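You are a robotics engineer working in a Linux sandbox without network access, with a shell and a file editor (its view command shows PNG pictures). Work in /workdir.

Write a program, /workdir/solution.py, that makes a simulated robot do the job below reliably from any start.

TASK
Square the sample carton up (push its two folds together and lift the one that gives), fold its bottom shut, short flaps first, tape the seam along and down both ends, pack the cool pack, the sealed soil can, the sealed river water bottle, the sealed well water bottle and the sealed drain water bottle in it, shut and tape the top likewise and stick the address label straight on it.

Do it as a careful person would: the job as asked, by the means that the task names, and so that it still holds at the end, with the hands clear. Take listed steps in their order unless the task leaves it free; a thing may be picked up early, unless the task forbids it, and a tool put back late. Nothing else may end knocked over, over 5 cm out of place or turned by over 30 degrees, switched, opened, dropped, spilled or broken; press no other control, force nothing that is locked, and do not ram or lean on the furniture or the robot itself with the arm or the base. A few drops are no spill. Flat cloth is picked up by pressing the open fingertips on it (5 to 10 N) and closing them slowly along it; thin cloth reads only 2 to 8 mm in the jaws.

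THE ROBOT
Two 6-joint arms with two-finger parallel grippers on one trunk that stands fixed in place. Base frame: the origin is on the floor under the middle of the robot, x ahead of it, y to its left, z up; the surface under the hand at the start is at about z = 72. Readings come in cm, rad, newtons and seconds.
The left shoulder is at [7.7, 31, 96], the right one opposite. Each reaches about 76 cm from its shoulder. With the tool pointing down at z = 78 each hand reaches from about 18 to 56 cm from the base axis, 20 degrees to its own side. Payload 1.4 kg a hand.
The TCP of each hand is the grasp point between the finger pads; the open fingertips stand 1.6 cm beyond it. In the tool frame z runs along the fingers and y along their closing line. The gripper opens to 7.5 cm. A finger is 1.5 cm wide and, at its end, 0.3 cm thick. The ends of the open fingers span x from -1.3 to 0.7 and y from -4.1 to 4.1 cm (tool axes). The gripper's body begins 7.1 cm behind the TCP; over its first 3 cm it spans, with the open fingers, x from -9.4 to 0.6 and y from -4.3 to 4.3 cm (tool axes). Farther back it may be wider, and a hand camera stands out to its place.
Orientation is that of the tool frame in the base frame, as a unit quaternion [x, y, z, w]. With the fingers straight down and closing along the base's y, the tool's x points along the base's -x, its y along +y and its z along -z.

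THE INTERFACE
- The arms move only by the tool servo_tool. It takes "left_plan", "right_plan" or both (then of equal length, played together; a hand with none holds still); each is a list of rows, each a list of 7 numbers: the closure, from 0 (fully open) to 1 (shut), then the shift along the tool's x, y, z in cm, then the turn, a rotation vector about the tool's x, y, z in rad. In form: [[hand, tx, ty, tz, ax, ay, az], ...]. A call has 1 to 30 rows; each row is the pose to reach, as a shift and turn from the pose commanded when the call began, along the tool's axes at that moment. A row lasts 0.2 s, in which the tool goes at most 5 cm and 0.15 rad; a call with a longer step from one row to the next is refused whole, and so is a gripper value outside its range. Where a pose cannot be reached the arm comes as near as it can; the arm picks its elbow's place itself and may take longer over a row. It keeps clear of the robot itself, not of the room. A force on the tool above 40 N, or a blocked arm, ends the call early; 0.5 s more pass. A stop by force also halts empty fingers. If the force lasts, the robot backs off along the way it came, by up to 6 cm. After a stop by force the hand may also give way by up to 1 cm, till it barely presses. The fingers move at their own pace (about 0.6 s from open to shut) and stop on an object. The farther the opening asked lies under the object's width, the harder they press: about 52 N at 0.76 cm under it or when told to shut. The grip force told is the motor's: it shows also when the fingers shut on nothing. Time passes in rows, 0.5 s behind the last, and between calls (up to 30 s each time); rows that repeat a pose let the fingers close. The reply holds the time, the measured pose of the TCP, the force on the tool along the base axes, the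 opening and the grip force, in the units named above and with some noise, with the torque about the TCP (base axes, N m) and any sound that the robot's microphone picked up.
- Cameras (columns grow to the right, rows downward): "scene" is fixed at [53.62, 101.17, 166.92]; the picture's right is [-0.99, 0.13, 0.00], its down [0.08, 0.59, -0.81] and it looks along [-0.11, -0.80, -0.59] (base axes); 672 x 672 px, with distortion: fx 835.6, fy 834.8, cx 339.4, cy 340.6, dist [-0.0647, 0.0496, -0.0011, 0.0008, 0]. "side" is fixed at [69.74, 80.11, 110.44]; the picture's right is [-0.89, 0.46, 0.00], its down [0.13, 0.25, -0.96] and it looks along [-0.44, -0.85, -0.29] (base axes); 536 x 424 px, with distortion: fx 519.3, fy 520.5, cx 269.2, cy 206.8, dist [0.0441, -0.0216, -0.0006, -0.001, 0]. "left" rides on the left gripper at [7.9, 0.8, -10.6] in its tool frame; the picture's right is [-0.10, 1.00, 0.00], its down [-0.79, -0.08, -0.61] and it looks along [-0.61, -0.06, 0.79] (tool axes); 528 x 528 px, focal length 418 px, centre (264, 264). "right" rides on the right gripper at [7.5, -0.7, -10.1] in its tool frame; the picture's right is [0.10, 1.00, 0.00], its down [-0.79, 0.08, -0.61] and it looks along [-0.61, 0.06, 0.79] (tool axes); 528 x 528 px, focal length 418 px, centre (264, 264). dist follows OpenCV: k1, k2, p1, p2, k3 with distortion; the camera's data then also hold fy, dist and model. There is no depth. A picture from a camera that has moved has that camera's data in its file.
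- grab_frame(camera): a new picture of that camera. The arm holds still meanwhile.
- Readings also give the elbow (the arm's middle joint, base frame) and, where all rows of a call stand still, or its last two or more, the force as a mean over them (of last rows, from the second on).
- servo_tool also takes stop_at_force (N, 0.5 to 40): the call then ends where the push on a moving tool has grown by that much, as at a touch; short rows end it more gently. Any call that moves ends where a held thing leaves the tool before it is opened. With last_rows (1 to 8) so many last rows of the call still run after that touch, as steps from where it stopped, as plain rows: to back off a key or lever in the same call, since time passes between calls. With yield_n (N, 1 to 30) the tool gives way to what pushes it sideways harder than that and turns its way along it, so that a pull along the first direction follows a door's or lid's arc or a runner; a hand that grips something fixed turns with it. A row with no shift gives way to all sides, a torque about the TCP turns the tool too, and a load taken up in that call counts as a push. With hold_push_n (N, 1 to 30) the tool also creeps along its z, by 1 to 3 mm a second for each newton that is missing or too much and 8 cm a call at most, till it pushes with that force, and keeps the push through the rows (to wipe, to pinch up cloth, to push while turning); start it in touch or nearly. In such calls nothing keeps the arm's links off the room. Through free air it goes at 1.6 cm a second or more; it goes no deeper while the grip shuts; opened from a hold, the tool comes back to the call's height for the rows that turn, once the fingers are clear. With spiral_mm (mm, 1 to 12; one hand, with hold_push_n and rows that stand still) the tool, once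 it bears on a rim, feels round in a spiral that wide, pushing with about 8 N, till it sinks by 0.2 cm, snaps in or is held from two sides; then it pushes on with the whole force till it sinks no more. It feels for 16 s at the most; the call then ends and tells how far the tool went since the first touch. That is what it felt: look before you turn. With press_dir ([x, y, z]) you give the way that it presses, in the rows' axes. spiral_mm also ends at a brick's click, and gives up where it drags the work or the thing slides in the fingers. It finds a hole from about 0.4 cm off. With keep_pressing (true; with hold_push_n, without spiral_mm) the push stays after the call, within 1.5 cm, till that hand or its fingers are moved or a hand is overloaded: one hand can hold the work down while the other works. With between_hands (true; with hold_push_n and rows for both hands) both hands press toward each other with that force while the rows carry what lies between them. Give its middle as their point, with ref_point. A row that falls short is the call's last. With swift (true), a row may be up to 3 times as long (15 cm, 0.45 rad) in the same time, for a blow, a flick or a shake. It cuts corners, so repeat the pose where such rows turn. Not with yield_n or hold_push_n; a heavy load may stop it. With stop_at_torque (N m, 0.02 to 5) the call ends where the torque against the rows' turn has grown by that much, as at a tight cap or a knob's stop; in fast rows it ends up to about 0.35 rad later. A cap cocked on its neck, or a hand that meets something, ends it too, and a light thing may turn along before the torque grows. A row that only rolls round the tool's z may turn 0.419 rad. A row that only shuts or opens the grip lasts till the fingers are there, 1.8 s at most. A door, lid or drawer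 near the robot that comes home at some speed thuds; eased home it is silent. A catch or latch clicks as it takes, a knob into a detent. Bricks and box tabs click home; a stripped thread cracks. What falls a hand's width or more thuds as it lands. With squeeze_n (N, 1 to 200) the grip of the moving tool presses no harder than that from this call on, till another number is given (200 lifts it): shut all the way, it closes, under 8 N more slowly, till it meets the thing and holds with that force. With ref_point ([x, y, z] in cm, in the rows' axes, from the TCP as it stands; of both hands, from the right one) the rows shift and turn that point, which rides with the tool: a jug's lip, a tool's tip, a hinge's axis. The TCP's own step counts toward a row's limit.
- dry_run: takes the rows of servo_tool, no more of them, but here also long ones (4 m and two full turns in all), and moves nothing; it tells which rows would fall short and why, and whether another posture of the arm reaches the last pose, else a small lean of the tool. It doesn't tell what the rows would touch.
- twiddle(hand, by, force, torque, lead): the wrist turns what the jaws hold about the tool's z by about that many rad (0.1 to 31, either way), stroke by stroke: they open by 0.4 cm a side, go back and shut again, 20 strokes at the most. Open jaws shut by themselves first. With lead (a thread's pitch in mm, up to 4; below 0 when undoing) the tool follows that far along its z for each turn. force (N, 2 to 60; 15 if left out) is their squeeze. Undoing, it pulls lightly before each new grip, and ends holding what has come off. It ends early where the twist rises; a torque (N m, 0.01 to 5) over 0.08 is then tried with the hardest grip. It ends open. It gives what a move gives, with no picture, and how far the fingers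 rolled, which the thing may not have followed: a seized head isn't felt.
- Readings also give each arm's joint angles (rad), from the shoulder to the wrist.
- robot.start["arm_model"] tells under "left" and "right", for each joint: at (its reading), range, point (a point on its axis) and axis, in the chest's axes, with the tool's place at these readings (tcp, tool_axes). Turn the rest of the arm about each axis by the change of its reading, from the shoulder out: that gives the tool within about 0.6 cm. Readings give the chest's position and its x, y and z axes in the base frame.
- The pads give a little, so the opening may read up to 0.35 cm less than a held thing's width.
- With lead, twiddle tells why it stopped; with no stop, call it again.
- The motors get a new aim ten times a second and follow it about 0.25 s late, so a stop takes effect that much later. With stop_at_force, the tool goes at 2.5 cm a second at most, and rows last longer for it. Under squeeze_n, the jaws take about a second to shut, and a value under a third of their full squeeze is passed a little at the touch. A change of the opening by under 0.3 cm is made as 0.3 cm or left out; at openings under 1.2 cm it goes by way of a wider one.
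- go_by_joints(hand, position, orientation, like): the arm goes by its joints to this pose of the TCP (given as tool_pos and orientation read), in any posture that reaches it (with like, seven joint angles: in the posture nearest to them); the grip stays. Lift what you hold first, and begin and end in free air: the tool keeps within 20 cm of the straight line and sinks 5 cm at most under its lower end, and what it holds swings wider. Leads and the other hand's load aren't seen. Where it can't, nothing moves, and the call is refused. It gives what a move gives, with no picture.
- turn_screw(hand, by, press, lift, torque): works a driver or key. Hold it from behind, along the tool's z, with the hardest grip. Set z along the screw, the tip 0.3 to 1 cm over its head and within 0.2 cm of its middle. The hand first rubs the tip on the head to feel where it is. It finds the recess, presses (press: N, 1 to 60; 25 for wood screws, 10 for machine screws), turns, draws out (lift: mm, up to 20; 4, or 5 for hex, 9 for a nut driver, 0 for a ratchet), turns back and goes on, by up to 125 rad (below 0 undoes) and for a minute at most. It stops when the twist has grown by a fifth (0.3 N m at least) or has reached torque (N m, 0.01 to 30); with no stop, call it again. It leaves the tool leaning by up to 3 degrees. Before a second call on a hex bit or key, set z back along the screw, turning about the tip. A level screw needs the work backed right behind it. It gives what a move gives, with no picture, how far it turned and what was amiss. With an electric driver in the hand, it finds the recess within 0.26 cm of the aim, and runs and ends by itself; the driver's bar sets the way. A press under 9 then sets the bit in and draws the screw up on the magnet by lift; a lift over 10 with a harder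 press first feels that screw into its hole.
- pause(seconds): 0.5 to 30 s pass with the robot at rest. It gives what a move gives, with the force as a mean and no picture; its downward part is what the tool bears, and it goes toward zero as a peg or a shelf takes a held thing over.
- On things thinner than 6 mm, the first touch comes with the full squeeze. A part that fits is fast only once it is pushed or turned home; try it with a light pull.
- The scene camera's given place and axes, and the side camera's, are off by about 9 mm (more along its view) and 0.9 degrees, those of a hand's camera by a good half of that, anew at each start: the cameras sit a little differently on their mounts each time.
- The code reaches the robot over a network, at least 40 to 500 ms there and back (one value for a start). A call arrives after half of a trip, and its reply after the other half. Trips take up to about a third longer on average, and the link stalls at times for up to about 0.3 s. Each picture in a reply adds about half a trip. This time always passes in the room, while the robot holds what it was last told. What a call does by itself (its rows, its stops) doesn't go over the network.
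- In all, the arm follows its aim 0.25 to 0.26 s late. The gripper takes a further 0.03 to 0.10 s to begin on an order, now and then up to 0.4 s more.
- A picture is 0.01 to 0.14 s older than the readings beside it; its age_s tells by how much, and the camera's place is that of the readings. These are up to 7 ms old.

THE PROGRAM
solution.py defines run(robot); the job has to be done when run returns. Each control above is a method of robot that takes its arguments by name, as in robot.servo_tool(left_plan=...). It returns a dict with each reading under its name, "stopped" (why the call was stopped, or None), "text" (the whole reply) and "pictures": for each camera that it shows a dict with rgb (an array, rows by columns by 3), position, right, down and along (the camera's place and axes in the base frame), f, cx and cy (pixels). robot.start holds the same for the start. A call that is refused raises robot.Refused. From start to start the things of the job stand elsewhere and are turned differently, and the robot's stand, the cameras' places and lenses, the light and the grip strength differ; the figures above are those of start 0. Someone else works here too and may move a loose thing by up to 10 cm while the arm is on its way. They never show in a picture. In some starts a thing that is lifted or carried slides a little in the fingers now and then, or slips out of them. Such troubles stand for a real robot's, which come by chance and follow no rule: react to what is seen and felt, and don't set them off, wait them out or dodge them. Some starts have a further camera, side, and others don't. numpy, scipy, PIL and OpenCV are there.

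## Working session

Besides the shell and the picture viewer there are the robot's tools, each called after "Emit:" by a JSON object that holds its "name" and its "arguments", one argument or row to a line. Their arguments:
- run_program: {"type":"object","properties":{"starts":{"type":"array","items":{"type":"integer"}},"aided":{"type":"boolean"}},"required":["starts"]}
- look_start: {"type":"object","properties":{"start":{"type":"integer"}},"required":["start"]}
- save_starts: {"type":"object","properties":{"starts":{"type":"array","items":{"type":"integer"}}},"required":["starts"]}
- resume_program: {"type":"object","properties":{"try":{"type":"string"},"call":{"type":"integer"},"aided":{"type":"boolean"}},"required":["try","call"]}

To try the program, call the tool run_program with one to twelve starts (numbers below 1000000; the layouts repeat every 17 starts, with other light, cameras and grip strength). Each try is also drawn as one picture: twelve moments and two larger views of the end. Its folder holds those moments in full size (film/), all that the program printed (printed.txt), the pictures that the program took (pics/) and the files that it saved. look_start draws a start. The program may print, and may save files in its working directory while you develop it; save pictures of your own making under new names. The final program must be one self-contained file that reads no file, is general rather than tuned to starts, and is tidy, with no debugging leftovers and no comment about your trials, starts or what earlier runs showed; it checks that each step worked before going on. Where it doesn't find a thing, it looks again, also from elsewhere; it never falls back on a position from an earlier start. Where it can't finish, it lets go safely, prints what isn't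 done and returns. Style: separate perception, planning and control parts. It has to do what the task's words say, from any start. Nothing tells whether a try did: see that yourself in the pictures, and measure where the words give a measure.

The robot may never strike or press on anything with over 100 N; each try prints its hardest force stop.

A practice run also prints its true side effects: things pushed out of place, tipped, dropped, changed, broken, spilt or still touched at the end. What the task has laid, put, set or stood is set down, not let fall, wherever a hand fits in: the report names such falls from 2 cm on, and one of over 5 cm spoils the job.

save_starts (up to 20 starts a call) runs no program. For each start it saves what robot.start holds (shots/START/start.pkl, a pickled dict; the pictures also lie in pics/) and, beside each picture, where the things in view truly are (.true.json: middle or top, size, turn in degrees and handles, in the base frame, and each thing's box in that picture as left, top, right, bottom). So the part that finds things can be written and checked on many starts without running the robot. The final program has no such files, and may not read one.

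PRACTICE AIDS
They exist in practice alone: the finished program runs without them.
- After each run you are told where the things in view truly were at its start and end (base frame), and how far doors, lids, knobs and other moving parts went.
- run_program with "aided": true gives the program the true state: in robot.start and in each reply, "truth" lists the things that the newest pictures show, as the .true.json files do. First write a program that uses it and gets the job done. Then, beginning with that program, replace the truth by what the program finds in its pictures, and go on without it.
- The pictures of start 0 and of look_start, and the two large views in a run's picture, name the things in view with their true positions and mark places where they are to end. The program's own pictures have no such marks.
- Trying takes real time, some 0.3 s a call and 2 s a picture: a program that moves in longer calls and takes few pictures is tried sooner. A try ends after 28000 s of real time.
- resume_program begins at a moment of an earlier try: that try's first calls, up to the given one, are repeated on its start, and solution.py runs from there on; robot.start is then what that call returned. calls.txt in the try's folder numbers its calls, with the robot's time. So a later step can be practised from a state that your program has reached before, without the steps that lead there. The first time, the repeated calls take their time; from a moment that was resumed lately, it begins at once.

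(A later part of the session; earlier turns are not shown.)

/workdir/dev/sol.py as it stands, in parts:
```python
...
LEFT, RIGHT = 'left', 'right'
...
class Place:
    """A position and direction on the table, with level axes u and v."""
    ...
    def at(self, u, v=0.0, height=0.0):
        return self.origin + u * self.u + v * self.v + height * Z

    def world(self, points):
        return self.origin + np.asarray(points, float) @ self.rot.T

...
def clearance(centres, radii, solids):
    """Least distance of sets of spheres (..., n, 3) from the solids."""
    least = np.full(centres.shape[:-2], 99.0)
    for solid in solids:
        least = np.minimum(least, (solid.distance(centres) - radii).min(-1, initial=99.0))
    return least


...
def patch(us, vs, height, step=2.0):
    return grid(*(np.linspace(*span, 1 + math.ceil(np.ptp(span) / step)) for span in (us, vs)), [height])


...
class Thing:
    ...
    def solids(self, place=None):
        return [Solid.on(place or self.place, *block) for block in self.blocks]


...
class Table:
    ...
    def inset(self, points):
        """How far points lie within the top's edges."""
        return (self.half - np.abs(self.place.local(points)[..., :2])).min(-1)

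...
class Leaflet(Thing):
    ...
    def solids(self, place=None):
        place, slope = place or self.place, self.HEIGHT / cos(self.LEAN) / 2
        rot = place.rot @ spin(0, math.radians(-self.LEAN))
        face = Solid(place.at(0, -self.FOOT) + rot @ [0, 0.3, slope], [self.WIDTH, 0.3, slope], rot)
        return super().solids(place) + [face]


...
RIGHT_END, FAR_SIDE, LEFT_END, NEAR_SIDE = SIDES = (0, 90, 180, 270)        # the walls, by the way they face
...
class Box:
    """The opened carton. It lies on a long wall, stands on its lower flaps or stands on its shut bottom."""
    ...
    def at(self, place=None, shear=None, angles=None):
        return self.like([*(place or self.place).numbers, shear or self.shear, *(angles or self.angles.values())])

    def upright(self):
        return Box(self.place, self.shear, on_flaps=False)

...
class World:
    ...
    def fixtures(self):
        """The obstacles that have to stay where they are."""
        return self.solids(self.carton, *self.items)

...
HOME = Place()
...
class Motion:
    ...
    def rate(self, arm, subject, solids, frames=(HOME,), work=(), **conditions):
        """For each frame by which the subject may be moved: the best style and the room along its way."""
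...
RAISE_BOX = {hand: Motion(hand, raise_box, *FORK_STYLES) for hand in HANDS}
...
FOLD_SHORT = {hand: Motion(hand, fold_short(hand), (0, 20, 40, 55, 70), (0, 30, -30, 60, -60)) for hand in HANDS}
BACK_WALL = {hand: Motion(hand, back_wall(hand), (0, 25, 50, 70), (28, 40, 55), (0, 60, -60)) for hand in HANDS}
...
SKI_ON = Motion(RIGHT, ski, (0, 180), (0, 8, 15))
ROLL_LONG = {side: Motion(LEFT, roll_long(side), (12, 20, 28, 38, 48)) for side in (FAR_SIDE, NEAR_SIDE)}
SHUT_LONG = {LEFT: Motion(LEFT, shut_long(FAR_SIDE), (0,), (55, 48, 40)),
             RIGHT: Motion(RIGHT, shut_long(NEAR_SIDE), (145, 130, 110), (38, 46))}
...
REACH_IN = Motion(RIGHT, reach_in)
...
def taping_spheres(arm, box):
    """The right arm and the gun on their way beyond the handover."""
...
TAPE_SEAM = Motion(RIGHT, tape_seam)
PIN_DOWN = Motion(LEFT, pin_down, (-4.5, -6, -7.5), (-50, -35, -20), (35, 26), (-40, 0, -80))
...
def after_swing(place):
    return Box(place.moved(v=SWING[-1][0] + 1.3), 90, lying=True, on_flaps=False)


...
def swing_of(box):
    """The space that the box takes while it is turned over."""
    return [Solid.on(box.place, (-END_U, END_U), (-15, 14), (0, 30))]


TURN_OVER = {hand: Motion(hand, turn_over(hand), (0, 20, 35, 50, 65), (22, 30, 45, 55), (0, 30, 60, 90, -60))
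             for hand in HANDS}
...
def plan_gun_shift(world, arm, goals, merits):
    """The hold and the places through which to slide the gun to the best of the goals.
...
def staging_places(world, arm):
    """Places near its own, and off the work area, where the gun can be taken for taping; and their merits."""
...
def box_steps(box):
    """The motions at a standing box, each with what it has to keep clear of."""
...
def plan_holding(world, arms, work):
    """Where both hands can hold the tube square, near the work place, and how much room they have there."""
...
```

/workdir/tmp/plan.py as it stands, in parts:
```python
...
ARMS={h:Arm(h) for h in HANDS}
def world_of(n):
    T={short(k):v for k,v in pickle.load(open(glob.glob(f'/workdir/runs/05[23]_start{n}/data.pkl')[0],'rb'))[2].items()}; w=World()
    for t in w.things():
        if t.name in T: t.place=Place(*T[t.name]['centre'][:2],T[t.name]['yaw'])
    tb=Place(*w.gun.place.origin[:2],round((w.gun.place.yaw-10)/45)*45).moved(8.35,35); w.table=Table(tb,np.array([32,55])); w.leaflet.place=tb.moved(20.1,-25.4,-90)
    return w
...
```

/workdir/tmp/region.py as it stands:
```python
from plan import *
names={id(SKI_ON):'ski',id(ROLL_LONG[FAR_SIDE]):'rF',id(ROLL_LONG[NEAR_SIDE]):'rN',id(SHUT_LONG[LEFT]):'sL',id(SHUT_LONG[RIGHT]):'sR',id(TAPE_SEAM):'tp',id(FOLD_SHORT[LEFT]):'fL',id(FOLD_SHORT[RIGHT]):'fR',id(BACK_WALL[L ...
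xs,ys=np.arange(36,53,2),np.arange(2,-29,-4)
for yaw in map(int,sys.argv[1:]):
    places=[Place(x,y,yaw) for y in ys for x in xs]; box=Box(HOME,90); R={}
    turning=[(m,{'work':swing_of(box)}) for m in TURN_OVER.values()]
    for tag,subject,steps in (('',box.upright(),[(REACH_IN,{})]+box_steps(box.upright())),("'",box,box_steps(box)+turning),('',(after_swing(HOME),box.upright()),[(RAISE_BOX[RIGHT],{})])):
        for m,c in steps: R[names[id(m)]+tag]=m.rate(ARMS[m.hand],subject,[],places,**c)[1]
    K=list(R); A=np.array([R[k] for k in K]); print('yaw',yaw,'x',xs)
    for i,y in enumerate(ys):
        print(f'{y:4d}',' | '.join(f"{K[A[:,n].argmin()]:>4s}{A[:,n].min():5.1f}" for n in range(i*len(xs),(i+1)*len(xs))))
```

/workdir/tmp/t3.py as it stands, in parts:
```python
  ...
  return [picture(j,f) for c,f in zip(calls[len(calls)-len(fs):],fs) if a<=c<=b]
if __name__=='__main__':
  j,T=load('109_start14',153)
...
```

```bash
cd /workdir; cat src/c_control.py src/l_erect.py
```

```text
# =====================================================================================================
# Control
# =====================================================================================================

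CREEP = 0.25                             # cm in a row: slow enough to touch hard things gently


class Stopped(Setback):
    """The robot ended a move early."""


class Load:
    """What a hand holds: its weight, its centre and covering spheres, in the tool frame."""

    def __init__(self, weight=0.0, centre=ZERO, spheres=np.zeros((0, 4))):
        self.weight, self.centre, self.spheres = weight, centre, spheres

    def wrench(self, rot):
        force = self.weight * Z + 0 * rot[..., 0]
        return np.concatenate([force, np.cross(rot @ self.centre / 100, force)], -1)


class Hands:
    """Moves both hands to true poses, allowing for the arms' offsets, softness and friction."""

    ROW_SHIFT, ROW_TURN, CALL_ROWS = 4.5, 0.14, 30

    def __init__(self, robot):
        self.robot, self.reading = robot, robot.start
        self.arms = {hand: Arm(hand) for hand in HANDS}
        self.loads = {hand: Load() for hand in HANDS}
        self.drag = {hand: np.zeros(6) for hand in HANDS}       # -1..1: which way each joint last moved
        self.droop = {hand: np.zeros(6) for hand in HANDS}      # how far the joints rest off their command
        self.command = {hand: self.read_pose(hand) for hand in HANDS}
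        self.targets = {hand: Target(*self.command[hand], FULL_GAP) for hand in HANDS}
        self.sounds = ''

    def call(self, name, **arguments):
        try:
            reply = getattr(self.robot, name)(**arguments)
        except self.robot.Refused as refusal:
            raise Setback(f'{name} was refused: {refusal}') from None
        if 'left_tool_pos' in reply:
            self.reading = reply
        self.sounds += reply['text']
        return reply

    # ---- readings

    def read_pose(self, hand):
        rot = Rotation.from_quat(self.reading[hand + '_orientation']).as_matrix()
        return np.array(self.reading[hand + '_tool_pos'], float), rot

    def read_joints(self, hand):
        return self.arms[hand].solve(*self.read_pose(hand))[0]

    def wrench(self, hand):
        target = self.targets[hand]
        return target.wrench + self.loads[hand].wrench(target.rot)

    def joints(self, hand):
        q = self.read_joints(hand)
        return q + self.arms[hand].bending(q, self.wrench(hand), self.drag[hand])

    def pose(self, hand):
        """Where the hand truly is."""
        return Target(*self.arms[hand].pose(self.joints(hand)), self.gap(hand))

    def gap(self, hand):
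        return float(self.reading[hand + '_finger_gap'])

    def lag(self, hand, offset=TIP):
        """How far a point of the tool has stayed off its target."""
        return self.pose(hand).point(offset) - self.targets[hand].point(offset)

    def spheres(self, hand):
        """Centres and radii that cover an arm and its load."""
        pose, held = self.pose(hand), self.loads[hand].spheres
        centres = self.arms[hand].spheres(self.joints(hand), self.gap(hand))
        return np.vstack([centres, pose.pos + held[:, :3] @ pose.rot.T]), np.r_[WIDE_RADII, held[:, 3]]

    def heard(self, word):
        return word in self.sounds

    # ---- moves

    def adopt(self, hand):
        """Take the present pose as the hand's target."""
        pose = self.pose(hand)
        self.targets[hand] = Target(pose.pos, pose.rot, self.targets[hand].gap)

    def move(self, speed=2.0, turn_rate=7.0, ramp=1.0, rest=1, options=None, **ways):
        """Go straight through each hand's way points, the hands in step.

        speed, turn_rate and ramp bound the cm, degrees and newtons of change in one row.
        """
        ways = {hand: way if isinstance(way, list) else [way] for hand, way in ways.items()}
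        now = {hand: self.targets[hand] for hand in ways}
        paths = {hand: [] for hand in ways}
        for index in range(max(map(len, ways.values()))):
            ahead, rows = {}, 1
            for hand, way in ways.items():
                a, b = now[hand], way[min(index, len(way) - 1)]
                ahead[hand] = b if b.gap is not None else b.opened(a.gap)
                rows = max(rows, norm(b.pos - a.pos) / speed, norm(b.wrench[:3] - a.wrench[:3]) / ramp,
                           math.degrees(norm(to_rotvec(a.rot.T @ b.rot))) / turn_rate)
            rows = math.ceil(rows - 1e-6)
            for hand in ways:
                paths[hand] += [now[hand].toward(ahead[hand], (row + 1) / rows) for row in range(rows)]
            now = ahead
        self.play({hand: path + path[-1:] * rest for hand, path in paths.items()}, options)

    def follow(self, hand, postures, gap, pace=1.0):
        """Go through postures, straight in joint space."""
        arm, path, self.droop[hand] = self.arms[hand], [], np.zeros(6)
        for a, b in zip(postures, postures[1:]):
            line = arm.pose(np.linspace(a, b, 8))[0]
            rows = math.ceil(max(np.abs(b - a).max() / 0.11, norm(np.diff(line, axis=0)).sum() / 3.5, 1) / pace)
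            path += [Target(*arm.pose(a + (b - a) * min(1, row / rows)), gap) for row in range(1, rows + 2)]
        self.play({hand: path + path[-1:]})

    def grip(self, hand, gap, rest=2, **options):
        self.play({hand: [self.targets[hand].opened(gap)] * (1 + rest)}, options)

    def bear_down(self, hand, force):
        """Press down where the hand is, but not so hard that the robot takes the arm's giving for a jam."""
        arm, target = self.arms[hand], self.targets[hand].slack()
        q = arm.solve(target.pos, target.rot)[0]
        give = norm(arm.pose(q + arm.torques(q, target.pushing(-Z).wrench) / STIFFNESS)[0] - target.pos)
        for share in (1, 0.85, 0.7):
            with suppress(Stopped):
                return self.move(**{hand: target.pushing(-share * min(force, 2.4 / max(0.01, give - 0.55)) * Z)})
        raise Setback('the hand cannot bear down')

    def relax(self, *hands):
        """Let the hands' push fade."""
        self.move(**{hand: self.targets[hand].slack() for hand in hands})

    def settle(self, *hands, within=0.5):
        """In free air: learn how far the joints rest off their targets and make up for it."""
        off = [hand for hand in hands if norm(self.lag(hand)) > within]
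        for hand in off:
            target = self.targets[hand]
            error = self.arms[hand].solve(target.pos, target.rot)[0] - self.joints(hand)
            error[np.abs(error) < 0.004] = 0
            self.droop[hand] = np.clip(self.droop[hand] + 0.85 * error, -0.035, 0.035)
            self.drag[hand] = np.where(error, np.sign(error), self.drag[hand])
        if off:
            self.move(**{hand: self.targets[hand] for hand in off})

    def descend(self, hand, *way):
        """Come down to a target that lies close over something hard."""
        self.move(1.2, **{hand: [*way[:-1], way[-1].raised(1.4)]})
        self.settle(hand, within=0.4)
        self.move(CREEP, **{hand: way[-1]})

    def skim(self, hand, start, way):
        """Go a level way in short steps, keeping the height closely, till something holds the hand back."""
        trim = 0.0
        for distance in np.arange(0, norm(way), 0.6):
            self.move(CREEP, **{hand: start.shifted(distance * unit(way) + trim * Z)})
            if self.lag(hand) @ unit(way) < -0.7:
                return
            trim -= 0.7 * (self.lag(hand)[2] + trim)
        raise Setback('nothing was felt')

    def commands(self, hand, path):
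        """The poses to ask for so that the soft arm comes to the path's targets."""
        arm, path = self.arms[hand], [self.targets[hand]] + path
        rots = np.array([target.rot for target in path])
        q, leeway = arm.solve(np.array([target.pos for target in path]), rots)
        if leeway.min() < min(leeway[0], 0) - 0.15:
            raise Setback('a way is out of reach')
        wrench = np.array([target.wrench for target in path]) + self.loads[hand].wrench(rots)
        drags = [self.drag[hand]]
        for step in np.diff(q, axis=0):
            drags.append(np.clip(drags[-1] + step / math.radians(0.4), -1, 1))
        self.drag[hand], drags = drags[-1], np.array(drags)
        q += arm.torques(q, wrench) / STIFFNESS + STICTION * drags + self.droop[hand] - arm.bending(q, wrench, drags)
        return list(zip(*arm.pose(np.clip(q[1:], JOINT_LOW + 0.01, JOINT_HIGH - 0.01))))

    def play(self, paths, options=None):
        """Send each hand's targets as rows; a row is split where its command would step too far."""
        wanted = {hand: self.commands(hand, path) for hand, path in paths.items()}
        now, rows = {hand: self.command[hand] for hand in paths}, []
        for index in range(len(next(iter(paths.values())))):
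            steps = {hand: (wanted[hand][index][0] - pos, to_rotvec(rot.T @ wanted[hand][index][1]))
                     for hand, (pos, rot) in now.items()}
            parts = math.ceil(max(1, *(max(norm(shift) / self.ROW_SHIFT, norm(twist) / self.ROW_TURN)
                                       for shift, twist in steps.values())))
            for share in np.arange(1, parts + 1) / parts:
                rows.append({hand: (pos + share * steps[hand][0], rot @ from_rotvec(share * steps[hand][1]),
                                    paths[hand][index]) for hand, (pos, rot) in now.items()})
            now = {hand: wanted[hand][index] for hand in paths}
        for first in range(0, len(rows), self.CALL_ROWS):
            self.send(rows[first:first + self.CALL_ROWS], options or {})

    def send(self, rows, options):
        plans = {}
        for hand in rows[0]:
            origin, axes = self.command[hand]
            plans[hand + '_plan'] = [
                [float(np.clip(1 - target.gap / FULL_GAP, 0, 1)), *((pos - origin) @ axes).tolist(),
                 *to_rotvec(axes.T @ rot).tolist()] for pos, rot, target in (row[hand] for row in rows)]
        reply = self.call('servo_tool', **plans, **options)
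        for hand, (pos, rot, target) in rows[-1].items():
            self.command[hand], self.targets[hand] = (pos, rot), target
        trouble = reply['stopped'] or next((key for key in reply if 'out of reach' in key), None)
        if trouble:
            for hand in HANDS if reply['stopped'] else rows[-1]:
                self.command[hand] = self.read_pose(hand)
                self.adopt(hand)
            raise Stopped(trouble)



AJAR = 28                                # a tube that is sheared flatter than this can't be stood up


class Erector(Packer):
    """From the flat carton to the square tube, standing bottom up."""

    def style(self, motion, subject, **conditions):
        """The best style for a motion among the things as they stand."""
        solids = self.world.solids(self.world.carton)
        (style,), (room,) = motion.rate(self.arms[motion.hand], subject, solids, **conditions)
        if room < -1:
            raise Setback('no room for the hand')
        return style

    def way(self, motion, subject, **conditions):
        return motion.way(subject, *self.style(motion, subject, **conditions))

    def slide_flat(self, goal):
        """Slide the flat carton to a place under a fingertip of each hand."""
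        hands, world, flat = self.hands, self.world, self.world.carton
        for _ in range(5):
            if flat.place.moved(8).distance(goal.moved(8)) < 1.2 and abs(wrap(flat.place.yaw - goal.yaw)) < 4:
                return
            path, ways = slide_path(world, goal), None
            for count in (9, 5) if path else ():
                ways = ways or plan_slide(world, self.arms, path[:count], world.solids(flat))
            if not ways:
                raise Setback('no way to slide the carton')
            self.approach(**{hand: way[0].raised(5) for hand, way in ways.items()})
            self.confirm(flat, *HANDS)
            hands.move(**{hand: way[0].raised(1.2) for hand, way in ways.items()})
            hands.move(CREEP, ramp=0.7, **{hand: [way[0], way[0].pushing(-4 * Z)] for hand, way in ways.items()})
            hands.move(1.2, **{hand: [b.pushing(2.2 * unit(b.pos - a.pos + 1e-6) - 4 * Z) for a, b in zip(way, way[1:])]
                               for hand, way in ways.items()})
            hands.move(**{hand: [way[-1], way[-1].raised(7)] for hand, way in ways.items()})
            flat.place = path[len(ways[LEFT]) - 1]
            self.find(flat)

    def pop_open(self, flat, start):
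        """Press the right fold against the left fingertip and lift it. Returns the carton's place if it gave.

        Only a push near the seam between the two layers opens the carton; a lower one clamps it shut.
        """
        hands = self.hands
        hands.skim(RIGHT, start, -8 * flat.u)
        touch = Target.tip(hands.pose(RIGHT).point(), start.rot)
        flat, lifted = flat.moved(flat.local(touch.point())[0] - 0.2 - FLAT_ENDS[1]), touch.raised(2.5)
        hands.move(0.5, right=[touch.pushing(-3 * flat.u), lifted.pushing(-5 * flat.u)])
        if hands.lag(RIGHT) @ flat.u > -1.2:
            hands.move(0.6, right=[lifted.pushing(-16 * flat.u), prising(flat, 22, start.rot),
                                           prising(flat, 38, start.rot)])
            if norm(hands.pose(RIGHT).point() - flat.at(FLAT_ENDS[0])) < 38.1:
                return flat
            hands.move(0.6, right=[lifted.pushing(-3 * flat.u), touch.pushing(-3 * flat.u)])
        else:
            hands.move(0.6, right=lifted.shifted(2 * flat.u))
        hands.move(0.6, right=touch.shifted(2 * flat.u + 0.5 * Z))
        return None

    def prise_flat(self, stop, lift):
        """Set a fingertip on the table beyond each fold and make the right fold give. Returns the carton's place."""
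        hands, flat = self.hands, self.world.flat.place
        self.approach(left=stop[0], right=lift[0])
        self.confirm(self.world.flat, *HANDS)
        hands.move(1.0, left=stop[1].raised(1.3), right=lift[1].raised(1.3))
        hands.move(CREEP, left=stop[1].raised(-0.6), right=lift[1].raised(-0.6))
        floor, rot = hands.pose(RIGHT).point()[2], lift[0].rot
        hands.move(CREEP, left=stop[1].shifted(hands.lag(LEFT) - 0.9 * Z), right=lift[1].raised(floor - TABLE_Z + 1.2))
        for height in (0.84, 0.98, 0.7, 0.9, 0.6):
            opened = self.pop_open(flat, Target.tip([*hands.targets[RIGHT].point()[:2], floor + height], rot))
            if opened:
                return opened
        raise Setback('the fold does not give')

    def reach_folds(self, stop, rot):
        """Set a fingertip at each fold of a tube that is only ajar."""
        hands, tube = self.hands, self.world.carton
        self.approach(left=stop[0], right=Target.tip(fold_arc(tube.place, tube.shear, 19) + 3 * Z, rot, 0))
        self.confirm_box(*HANDS)
        hands.move(1.0, left=stop[1].raised(1.3), right=Target.tip(fold_arc(tube.place, tube.shear, 18), rot))
        hands.move(CREEP, left=stop[1].raised(-0.9), right=prising(tube.place, tube.shear, rot).slack())

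    def square_up(self):
        """Push the carton's folds together and lift the right one, till the tube stays open."""
        hands, carton = self.hands, self.world.carton
        stop, lift = self.way(STOP_FOLD, carton.place), self.way(LIFT_FOLD, carton.place)
        rot = lift[0].rot
        if carton is self.world.flat:
            place, reached = self.prise_flat(stop, lift), 38
        else:
            place, reached = carton.place, carton.shear
            self.reach_folds(stop, rot)
        self.world.carton = Box(place, TUBE_SHEAR, lying=True)
        hands.move(1.0, right=[prising(place, angle, rot) for angle in np.linspace(reached + 12, 110, 5)])
        back = [(angle, 15.9) for angle in range(100, 49, -10)] + [(42, 17.5), (40, 21)]
        hands.move(1.0, right=[Target.tip(fold_arc(place, *stop), rot) for stop in back])
        hands.move(left=[stop[1].raised(2), stop[0].raised(8).shifted(-3 * place.u)],
                   right=Target.tip(fold_arc(place, 45, 27), rot))

    def open_carton(self):
        world = self.world
        if world.carton is world.flat:
            self.slide_flat(self.flat_place)
        if world.carton is world.flat or world.carton.lying and world.carton.shear < AJAR:
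            self.square_up()
            if self.find_box(15, 3).shear < AJAR:
                raise Setback('the carton has closed again')

    def stand_up(self):
        """Stand the lying tube on its top flaps at the work place."""
        self.open_carton()
        lying = self.world.carton
        if lying.lying:
            room, hand, style, standing = plan_raising(self.arms, lying, self.holding_place(), self.world.solids(lying))
            if room < -1:
                raise Setback('no room to stand the carton up')
            needed = raising_zone(lying, hand, style, standing, berth=0)
            with suppress(Setback):
                for item in in_the_way(self.world, needed):
                    self.put_aside(item, np.vstack([needed, self.zone]))
            self.raise_by_flap(hand, standing, *style)
            if self.find_box(15, 8, or_else=[lying]).lying:
                raise Setback('the carton does not stand')

    def raise_by_flap(self, hand, standing, dip, skew, roll):
        """Lift the lying carton by its uppermost flap, carry it to its place and set it down on end."""
        hands, lying = self.hands, self.world.carton
        fork = fork_flap(lying, dip, skew, roll)
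        self.approach(**{hand: fork[0]})
        self.confirm_box(hand)
        hands.move(1.2, **{hand: fork[1:]})
        hands.grip(hand, 0)
        if hands.gap(hand) < 0.12:
            raise Setback('the flap is not in the fingers')
        self.world.carton = standing
        hands.move(1.5, 5, **{hand: carry_tube(lying, standing, skew, roll)})
        hands.grip(hand, 2.0)
        upright = raised_flap(lying_like(standing), 88, 72, skew, roll).opened(3.5)
        hands.move(1.0, **{hand: [upright, upright.raised(FORK_DEPTH + 3)]})

    def holding_place(self):
        return plan_holding(self.world, self.arms, self.work)[0]

    def hold_square(self):
        """Pinch both short flaps and pull the tube square."""
        hands, box, place = self.hands, self.world.carton, self.holding_place()
        self.approach(**{hand: pinch_end(box, hand).opened(5).backed(PINCH_HOVER) for hand in HANDS})
        self.confirm_box(*HANDS)
        hands.move(1.2, **{hand: pinch_end(box, hand).opened(5) for hand in HANDS})
        hands.move(rest=4, **{hand: pinch_end(box, hand) for hand in HANDS})
        if min(map(hands.gap, HANDS)) < 0.12:
            raise Setback('a short flap is not in the fingers')
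        stages = [box.at(box.place.toward(place, 0.5), (box.shear + 90) / 2), box.at(place, 90),
                  box.at(place.moved(yaw=-8), 100), box.at(place, 92)]
        hands.move(1.2, 5, **{hand: [pinch_end(stage, hand) for stage in stages] for hand in HANDS})
        lag = sum(map(hands.lag, HANDS)) / 2
        self.world.carton = box.at(place.moved(v=0.7 * lag @ place.v), 90)
```

```bash
cd /workdir/tmp; cat plan.py; time python3 region.py -66 -72 -78 -84 -90
```

```text
import sys,glob,pickle,time; sys.path.insert(0,'/workdir/dev')
from sol import *
np.set_printoptions(precision=1,suppress=True,linewidth=220)
short=lambda n:n.replace('sample ','').replace('sealed ','').replace('red ','').replace('carton leaflet','leaflet')
ARMS={h:Arm(h) for h in HANDS}
def world_of(n):
    T={short(k):v for k,v in pickle.load(open(glob.glob(f'/workdir/runs/05[23]_start{n}/data.pkl')[0],'rb'))[2].items()}; w=World()
    for t in w.things():
        if t.name in T: t.place=Place(*T[t.name]['centre'][:2],T[t.name]['yaw'])
    tb=Place(*w.gun.place.origin[:2],round((w.gun.place.yaw-10)/45)*45).moved(8.35,35); w.table=Table(tb,np.array([32,55])); w.leaflet.place=tb.moved(20.1,-25.4,-90)
    return w
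def why(h,t,solids=(),work=(),other=None,held=None,tag=''):
    arm=ARMS[h]; q,lee=arm.solve(t.pos,t.rot); S=arm.spheres(q,t.gap); o,r=S[PAST_TIP],RADII[PAST_TIP]; d={'ik':20*lee,'trunk':trunk_clearance(S)-1.5,'table':((o[:,2]-r-72)/TAPER).min()}
    if len(solids): d['solids']=clearance(S,RADII,solids)
    if len(work):
        m=np.array([(s.distance(o)-r)/TAPER for s in work]); i,k=np.unravel_index(m.argmin(),m.shape); k=PAST_TIP[k]; d[f'work{i}@{HAND[k,:3] if k<len(HAND) else k}']=m.min()
    if other is not None: d['other']=separation(S,RADII,*other)
    d['all']=room_left(arm,q,t.gap,solids,other,() if held is None else held)
    print('   ',tag,{k:round(float(v),1) for k,v in d.items() if v<3},np.degrees(q).round())
yaw -66 x [36 38 40 42 44 46 48 50 52]
   2   tp -5.1 |  tp' -4.1 |   in -5.3 |   in -5.1 |   in -5.8 |   in -8.5 |   in-11.3 |   in-14.2 |   in-17.1
  -2   tp -7.9 |   tp -6.4 |   tp -4.9 |   tp -2.9 |   in -5.6 |   in -5.4 |   in -7.2 |   in-10.1 |   in-13.1
  -6   tp -5.5 |   tp -4.9 |   tp -3.3 |   tp -1.6 |   in -1.8 |   in -6.0 |   in -5.8 |   in -6.5 |   in -9.6
 -10   tp -2.1 |   tp -1.3 |   tp -0.2 |   tp  1.1 |   in -0.0 |   in -1.9 |   in -6.4 |   in -6.1 |   in -6.5
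 -14   tp -0.5 |   tp -0.1 |   tp  0.4 |   tp  1.6 |   in  0.8 |   in -0.5 |   in -2.5 |   in -6.7 |   in -6.4
 -18   tp -0.5 |   tp -0.1 |   tp  0.4 |   tp  1.6 |   in  1.2 |   in  0.1 |   in -1.3 |   in -3.8 |   in -6.9
 -22   tp -0.5 |   tp -0.1 |   tp  0.4 |  fL' -0.1 |  fL' -2.2 |  fL' -4.5 |  fL' -6.9 |  fL' -9.3 |  fL'-11.9
 -26  fL' -0.9 |  fL' -2.6 |  fL' -4.5 |  fL' -6.4 |  fL' -8.5 |  fL'-10.6 |  fL'-12.9 |  fL'-15.2 |  fL'-17.6
yaw -72 x [36 38 40 42 44 46 48 50 52]
   2  tp'-11.1 |  tp'-10.9 |  tp'-11.0 |  tp'-11.3 |  tp'-11.8 |  tp'-12.5 |  tp'-13.3 |  tp'-14.3 |   in-17.1
  -2  tp' -3.1 |  tp' -2.9 |  tp' -3.0 |  tp' -3.4 |   in -5.2 |   in -5.0 |   in -7.2 |   in-10.2 |   in-13.2
  -6   tp -5.5 |   tp -3.4 |   tp -1.4 |   in  0.4 |   in -1.5 |   in -5.6 |   in -5.4 |   in -6.6 |   in -9.7
 -10   tp -3.7 |   tp -1.9 |   tp -0.0 |   in  1.6 |   in  0.3 |   in -1.5 |   in -6.0 |   in -5.7 |   in -6.6
 -14   tp -0.4 |   tp  0.4 |   tp  1.7 |   in  2.2 |   in  1.2 |   in -0.2 |   in -2.1 |   in -6.3 |   in -6.0
 -18   tp -0.1 |   tp  0.4 |   tp  1.7 |  fL'  2.0 |   in  1.6 |   in  0.5 |  fL' -1.6 |  fL' -4.2 |  fL' -7.0
 -22   tp -0.1 |   tp  0.4 |   tp  1.7 |  fL' -0.1 |  fL' -2.4 |  fL' -4.7 |  fL' -7.2 |  fL' -9.7 |  fL'-12.3
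 -26  fL' -0.6 |  fL' -2.4 |  fL' -4.3 |  fL' -6.4 |  fL' -8.5 |  fL'-10.7 |  fL'-13.0 |  fL'-15.4 |  fL'-17.9
yaw -78 x [36 38 40 42 44 46 48 50 52]
   2  tp'-19.1 |  tp'-18.0 |  tp'-17.8 |  tp'-18.0 |  tp'-18.6 |  tp'-19.3 |  tp'-20.2 |  tp'-21.3 |  tp'-22.5
  -2  tp'-10.8 |  tp' -9.8 |  tp' -9.7 |  tp'-10.1 |  tp'-10.7 |  tp'-11.5 |  tp'-12.5 |  tp'-13.7 |  tp'-14.9
  -6  tp' -2.4 |  tp' -1.7 |  tp' -1.7 |  tp' -2.2 |  tp' -2.9 |   in -5.3 |   in -5.0 |   in -6.6 |   in -9.7
 -10   tp -1.6 |   tp  0.5 |   in  2.5 |   in  1.9 |   in  0.6 |   in -1.2 |   in -5.6 |   in -5.4 |   in -6.6
 -14   up -0.4 |   up  1.0 |   up  2.5 |   in  2.5 |   in  1.5 |   in  0.2 |   in -1.8 |   in -5.9 |  sL' -6.5
 -18   up -0.2 |   up  1.4 |  fL'  2.2 |  fL'  2.0 |   in  2.0 |  sL'  0.2 |  sL' -3.0 |  sL' -6.3 |  sL' -9.6
 -22   up -0.3 |   up  1.4 |  fL'  1.7 |  fL' -0.5 |  fL' -2.9 |  fL' -5.3 |  fL' -7.8 |  fL'-10.4 |  sL'-13.1
 -26  fL' -0.6 |  fL' -2.5 |  fL' -4.5 |  fL' -6.6 |  fL' -8.9 |  fL'-11.2 |  fL'-13.5 |  fL'-16.0 |  fL'-18.6
yaw -84 x [36 38 40 42 44 46 48 50 52]
   2  tp'-33.2 |  tp'-28.1 |  tp'-25.8 |  tp'-25.2 |  tp'-25.4 |  tp'-26.1 |  tp'-27.0 |  tp'-28.1 |  tp'-29.4
  -2  tp'-23.0 |  tp'-18.8 |  tp'-17.2 |  tp'-17.0 |  tp'-17.5 |  tp'-18.3 |  tp'-19.3 |  tp'-20.5 |  tp'-21.9
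  -6  tp'-13.0 |  tp' -9.8 |  tp' -8.9 |  tp' -9.0 |  tp' -9.6 |  tp'-10.6 |  tp'-11.7 |  tp'-13.0 |  tp'-14.5
 -10  tp' -3.3 |  tp' -1.0 |  tp' -0.6 |  tp' -1.0 |  tp' -1.8 |  tp' -2.9 |   in -5.3 |  tp' -5.6 |  sL' -8.6
 -14   up -0.5 |   up  0.7 |   up  2.0 |   in  2.6 |   in  1.9 |  sL' -0.9 |  sL' -4.2 |  sL' -7.6 |  sL'-11.0
 -18   up -0.5 |   up  0.7 |   up  1.9 |  fL'  2.0 |  sL' -0.9 |  sL' -4.1 |  sL' -7.4 |  sL'-10.7 |  sL'-14.0
 -22   up -0.5 |   up  1.0 |  fL'  1.1 |  sL' -1.8 |  sL' -4.8 |  sL' -7.9 |  sL'-11.0 |  sL'-14.2 |  sL'-17.5
 -26  fL' -1.0 |  fL' -3.0 |  fL' -5.1 |  fL' -7.3 |  fL' -9.5 |  sL'-12.1 |  sL'-15.1 |  sL'-18.2 |  sL'-21.3
yaw -90 x [36 38 40 42 44 46 48 50 52]
   2  tp'-49.9 |  tp'-46.1 |  tp'-40.2 |  tp'-35.7 |  tp'-33.8 |  tp'-33.4 |  tp'-33.9 |  tp'-34.9 |  tp'-36.1
  -2  tp'-40.3 |  tp'-34.9 |  tp'-29.0 |  tp'-25.9 |  tp'-25.0 |  tp'-25.3 |  tp'-26.1 |  tp'-27.3 |  tp'-28.7
  -6  tp'-29.9 |  tp'-23.2 |  tp'-18.5 |  tp'-16.8 |  tp'-16.7 |  tp'-17.4 |  tp'-18.4 |  tp'-19.8 |  tp'-21.3
 -10  tp'-18.3 |  tp'-11.8 |  tp' -8.8 |  tp' -8.2 |  tp' -8.6 |  tp' -9.6 |  tp'-10.9 |  tp'-12.4 |  tp'-14.1
 -14  tp' -6.2 |  tp' -1.3 |   in  0.1 |  tp'  0.0 |  sL' -2.1 |  sL' -5.5 |  sL' -8.9 |  sL'-12.3 |  sL'-15.8
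 -18   up -0.7 |   up  0.7 |  sL'  0.9 |  sL' -2.2 |  sL' -5.4 |  sL' -8.7 |  sL'-12.0 |  sL'-15.3 |  sL'-18.7
 -22   up -0.5 |  sL' -0.1 |  sL' -3.1 |  sL' -6.1 |  sL' -9.2 |  sL'-12.3 |  sL'-15.5 |  sL'-18.8 |  sL'-22.1
 -26  sL' -1.9 |  sL' -4.7 |  sL' -7.5 |  sL'-10.4 |  sL'-13.4 |  sL'-16.4 |  sL'-19.5 |  sL'-22.6 |  sL'-25.8
real	0m5.411s
user	0m5.040s
sys	0m0.515s
```

```bash
cd /workdir/tmp; cat > p5.py <<'EOF'
from plan import *
names={id(SKI_ON):'ski',id(ROLL_LONG[FAR_SIDE]):'rF',id(ROLL_LONG[NEAR_SIDE]):'rN',id(SHUT_LONG[LEFT]):'sL',id(SHUT_LONG[RIGHT]):'sR',id(TAPE_SEAM):'tp',id(FOLD_SHORT[LEFT]):'fL',id(FOLD_SHORT[RIGHT]):'fR',id(BACK_WALL[LEFT]):'bL',id(BACK_WALL[RIGHT]):'bR',id(REACH_IN):'in',id(TURN_OVER[LEFT]):'tL',id(TURN_OVER[RIGHT]):'tR',id(RAISE_BOX[RIGHT]):'up'}
def rooms(w,places):
    box=Box(HOME,90); R={}; fx=w.fixtures()
    turning=[(m,{'work':swing_of(box)}) for m in TURN_OVER.values()]
    for tag,subject,steps in (('',box.upright(),[(REACH_IN,{})]+box_steps(box.upright())),("'",box,box_steps(box)+turning),('',(after_swing(HOME),box.upright()),[(RAISE_BOX[RIGHT],{})])):
        for m,c in steps: R[names[id(m)]+tag]=m.rate(ARMS[m.hand],subject,fx,places,**c)[1]
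    foot, floor = patch((-12, 12), (-8.4, 8.4), 3.0, 2.6), patch((-12.5, 12.5), (-12.5, 9), 3.0, 2.6)
    R['tab']=np.array([w.table.inset(p.world(floor)).min()+1 for p in places]); R['fix']=np.array([clearance(p.world(floor),0.,fx)-.5 for p in places])
    R['home']=np.array([clearance(p.world(foot),0.,w.gun.solids(w.gun_home))+1.8 for p in places])
    A=np.min(list(R.values()),0)
    R['pin']=np.array([min(PIN_DOWN.rate(ARMS[LEFT],t,fx,other=taping_spheres(ARMS[RIGHT],t))[1][0] for t in (box.at(p),box.at(p).upright())) if a>-1 else 9 for p,a in zip(places,A)])
    R['hold']=np.array([plan_holding(w,ARMS,p)[1] if a>-1 else 9 for p,a in zip(places,A)])
    return R
if __name__=='__main__':
  for n in map(int,sys.argv[1].split(',')):
    w=world_of(n); w.gun_home=w.gun.place; arm=ARMS[RIGHT]
    g=staging_places(w,arm)
    try: w.gun.place=plan_gun_shift(w,arm,*g)[1][-1]
    except Exception as e: print('nogun')
    xs,ys=np.arange(38,49,2),np.arange(-6,-23,-4)
    for yaw in map(int,sys.argv[2:]):
        places=[Place(x,y,yaw) for y in ys for x in xs]; R=rooms(w,places); K=list(R); A=np.array([R[k] for k in K]); print(n,'yaw',yaw,'x',xs)
        for i,y in enumerate(ys):
            print(f'{y:4d}',' | '.join(f"{K[A[:,n].argmin()]:>4s}{A[:,n].min():5.1f}" for n in range(i*len(xs),(i+1)*len(xs))))
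EOF
time python3 p5.py 0,7 -60 -66 -72 -78
```

```text
0 yaw -60 x [38 40 42 44 46 48]
  -6   tp -2.3 |   tp -2.0 |   tp -1.1 |   in -2.2 |   in -6.4 |   in -6.1
 -10   tp -0.5 |   tp -0.1 |   tp  0.5 |   in -0.4 |   in -2.2 |   in -6.8
 -14   tp -0.5 |   tp -0.1 |   tp  0.5 |   in  0.5 |   in -0.8 |   in -2.8
 -18   tp -0.5 |   tp -0.1 |   tp  0.5 |   in  0.9 |   in -0.2 |   in -1.7
 -22 hold -2.3 | hold -1.7 | hold -2.6 |  fL' -2.4 |  fL' -4.6 |  fL' -6.9
0 yaw -66 x [38 40 42 44 46 48]
  -6   tp -4.9 |   tp -3.3 |   tp -1.6 |   in -1.8 |   in -6.0 |   in -5.8
 -10   tp -1.3 |  pin -1.2 |  pin -2.1 |  pin -2.5 |   in -1.9 |   in -6.4
 -14   tp -0.1 |  pin -0.3 |  pin -0.9 |  pin -1.8 |  pin -2.2 |   in -2.5
 -18   tp -0.1 |   tp  0.4 |  pin -0.4 |  pin -0.8 |  pin -1.3 |   in -1.3
 -22   tp -0.1 |  tR'  0.3 | hold -0.3 |  fL' -2.2 |  fL' -4.5 |  fL' -6.9
0 yaw -72 x [38 40 42 44 46 48]
  -6   tp -3.4 |   tp -1.4 |  pin -5.2 |   in -1.5 |   in -5.6 |   in -5.4
 -10   tp -1.9 |  pin -3.7 |  pin -4.4 |  pin -2.8 |   in -1.5 |   in -6.0
 -14  pin -2.1 |  pin -2.9 |  pin -2.3 |  pin -2.4 |  pin -3.2 |   in -2.1
 -18  pin -1.5 |  pin -2.0 |  pin -2.6 |  pin -3.3 |  pin -4.0 |  fL' -1.6
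 -22  pin -0.6 |  pin -1.1 |  pin -1.6 |  fL' -2.4 |  fL' -4.7 |  fL' -7.2
0 yaw -78 x [38 40 42 44 46 48]
  -6  tp' -1.7 |  tp' -1.7 |  tp' -2.2 |  tp' -2.9 |   in -5.3 |   in -5.0
 -10  pin -5.6 |  pin -3.6 |  pin -3.6 |  pin -3.3 |   in -1.2 |   in -5.6
 -14  pin -2.9 |  pin -2.8 |  pin -3.5 |  pin -3.2 |  pin -2.7 |   in -1.8
 -18  pin -2.5 |  pin -2.9 |  pin -3.1 |  pin -2.7 |  pin -2.3 |  sL' -3.0
 -22  pin -2.4 |  pin -2.7 |  pin -2.4 |  fL' -2.9 |  fL' -5.3 |  fL' -7.8
7 yaw -60 x [38 40 42 44 46 48]
  -6   tp -2.3 |   tp -2.0 |   tp -1.1 |   in -2.2 |   in -6.4 |   in -6.1
 -10   tp -0.5 |   tp -0.1 |   tp  0.5 |   in -0.4 |   in -2.2 |   in -6.8
 -14   tp -0.5 | home -1.0 | home -1.0 | home -1.0 | home -1.0 |   in -2.8
 -18   tp -1.5 |   tp -1.5 |  fix -1.7 |  fix -2.6 |  fix -3.3 |  fix -3.3
 -22  fix -3.0 |  fix -3.3 |  fix -3.3 |  fix -3.3 |  fL' -4.6 |  fL' -6.9
7 yaw -66 x [38 40 42 44 46 48]
  -6   tp -4.9 |   tp -3.3 |   tp -1.6 |   in -1.8 |   in -6.0 |   in -5.8
 -10   tp -1.3 |  pin -1.2 |  pin -2.1 |  pin -2.5 |   in -1.9 |   in -6.4
 -14 home -0.7 |   tp -1.1 |   tp -1.1 | home -1.0 | home -1.0 |   in -2.5
 -18   tp -1.5 |   tp -1.5 |   tp -1.5 |  fix -2.1 |  fix -2.8 |  fix -3.3
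 -22  fix -3.3 |  fix -3.3 |  fix -3.3 |  fix -3.3 |  fL' -4.5 |  fL' -6.9
7 yaw -72 x [38 40 42 44 46 48]
  -6   tp -3.4 |   tp -1.4 |  pin -5.2 |   in -1.5 |   in -5.6 |   in -5.4
 -10   tp -1.9 |  pin -3.7 |  pin -4.4 |  pin -2.8 |   in -1.5 |   in -6.0
 -14  pin -2.1 |   tp -1.1 |   tp -1.5 |   tp -1.4 | home -1.0 |   in -2.1
 -18   tp -1.5 |   tp -1.5 |   tp -1.5 |  fix -1.6 |  fix -2.2 |  fix -2.8
 -22  fix -3.3 |  fix -3.3 |  fix -3.3 |  fix -3.3 |  fL' -4.7 |  fL' -7.2
7 yaw -78 x [38 40 42 44 46 48]
  -6  tp' -1.7 |  tp' -1.7 |  tp' -2.2 |  tp' -2.9 |   in -5.3 |   in -5.0
 -10  pin -5.6 |  pin -3.6 |  pin -3.6 |  pin -3.3 |   in -1.2 |   in -5.6
 -14 home -1.0 |   tp -1.2 |   tp -1.5 |   tp -1.5 |   tp -1.5 |   in -1.8
 -18   tp -1.5 |   tp -1.5 |   tp -1.5 |   tp -1.5 |  fix -1.7 |  sL' -3.0
 -22  fix -3.3 |  fix -3.3 |  fix -3.3 |  fix -3.3 |  fL' -5.3 |  fL' -7.8
real	0m17.806s
user	0m17.270s
sys	0m0.712s
```

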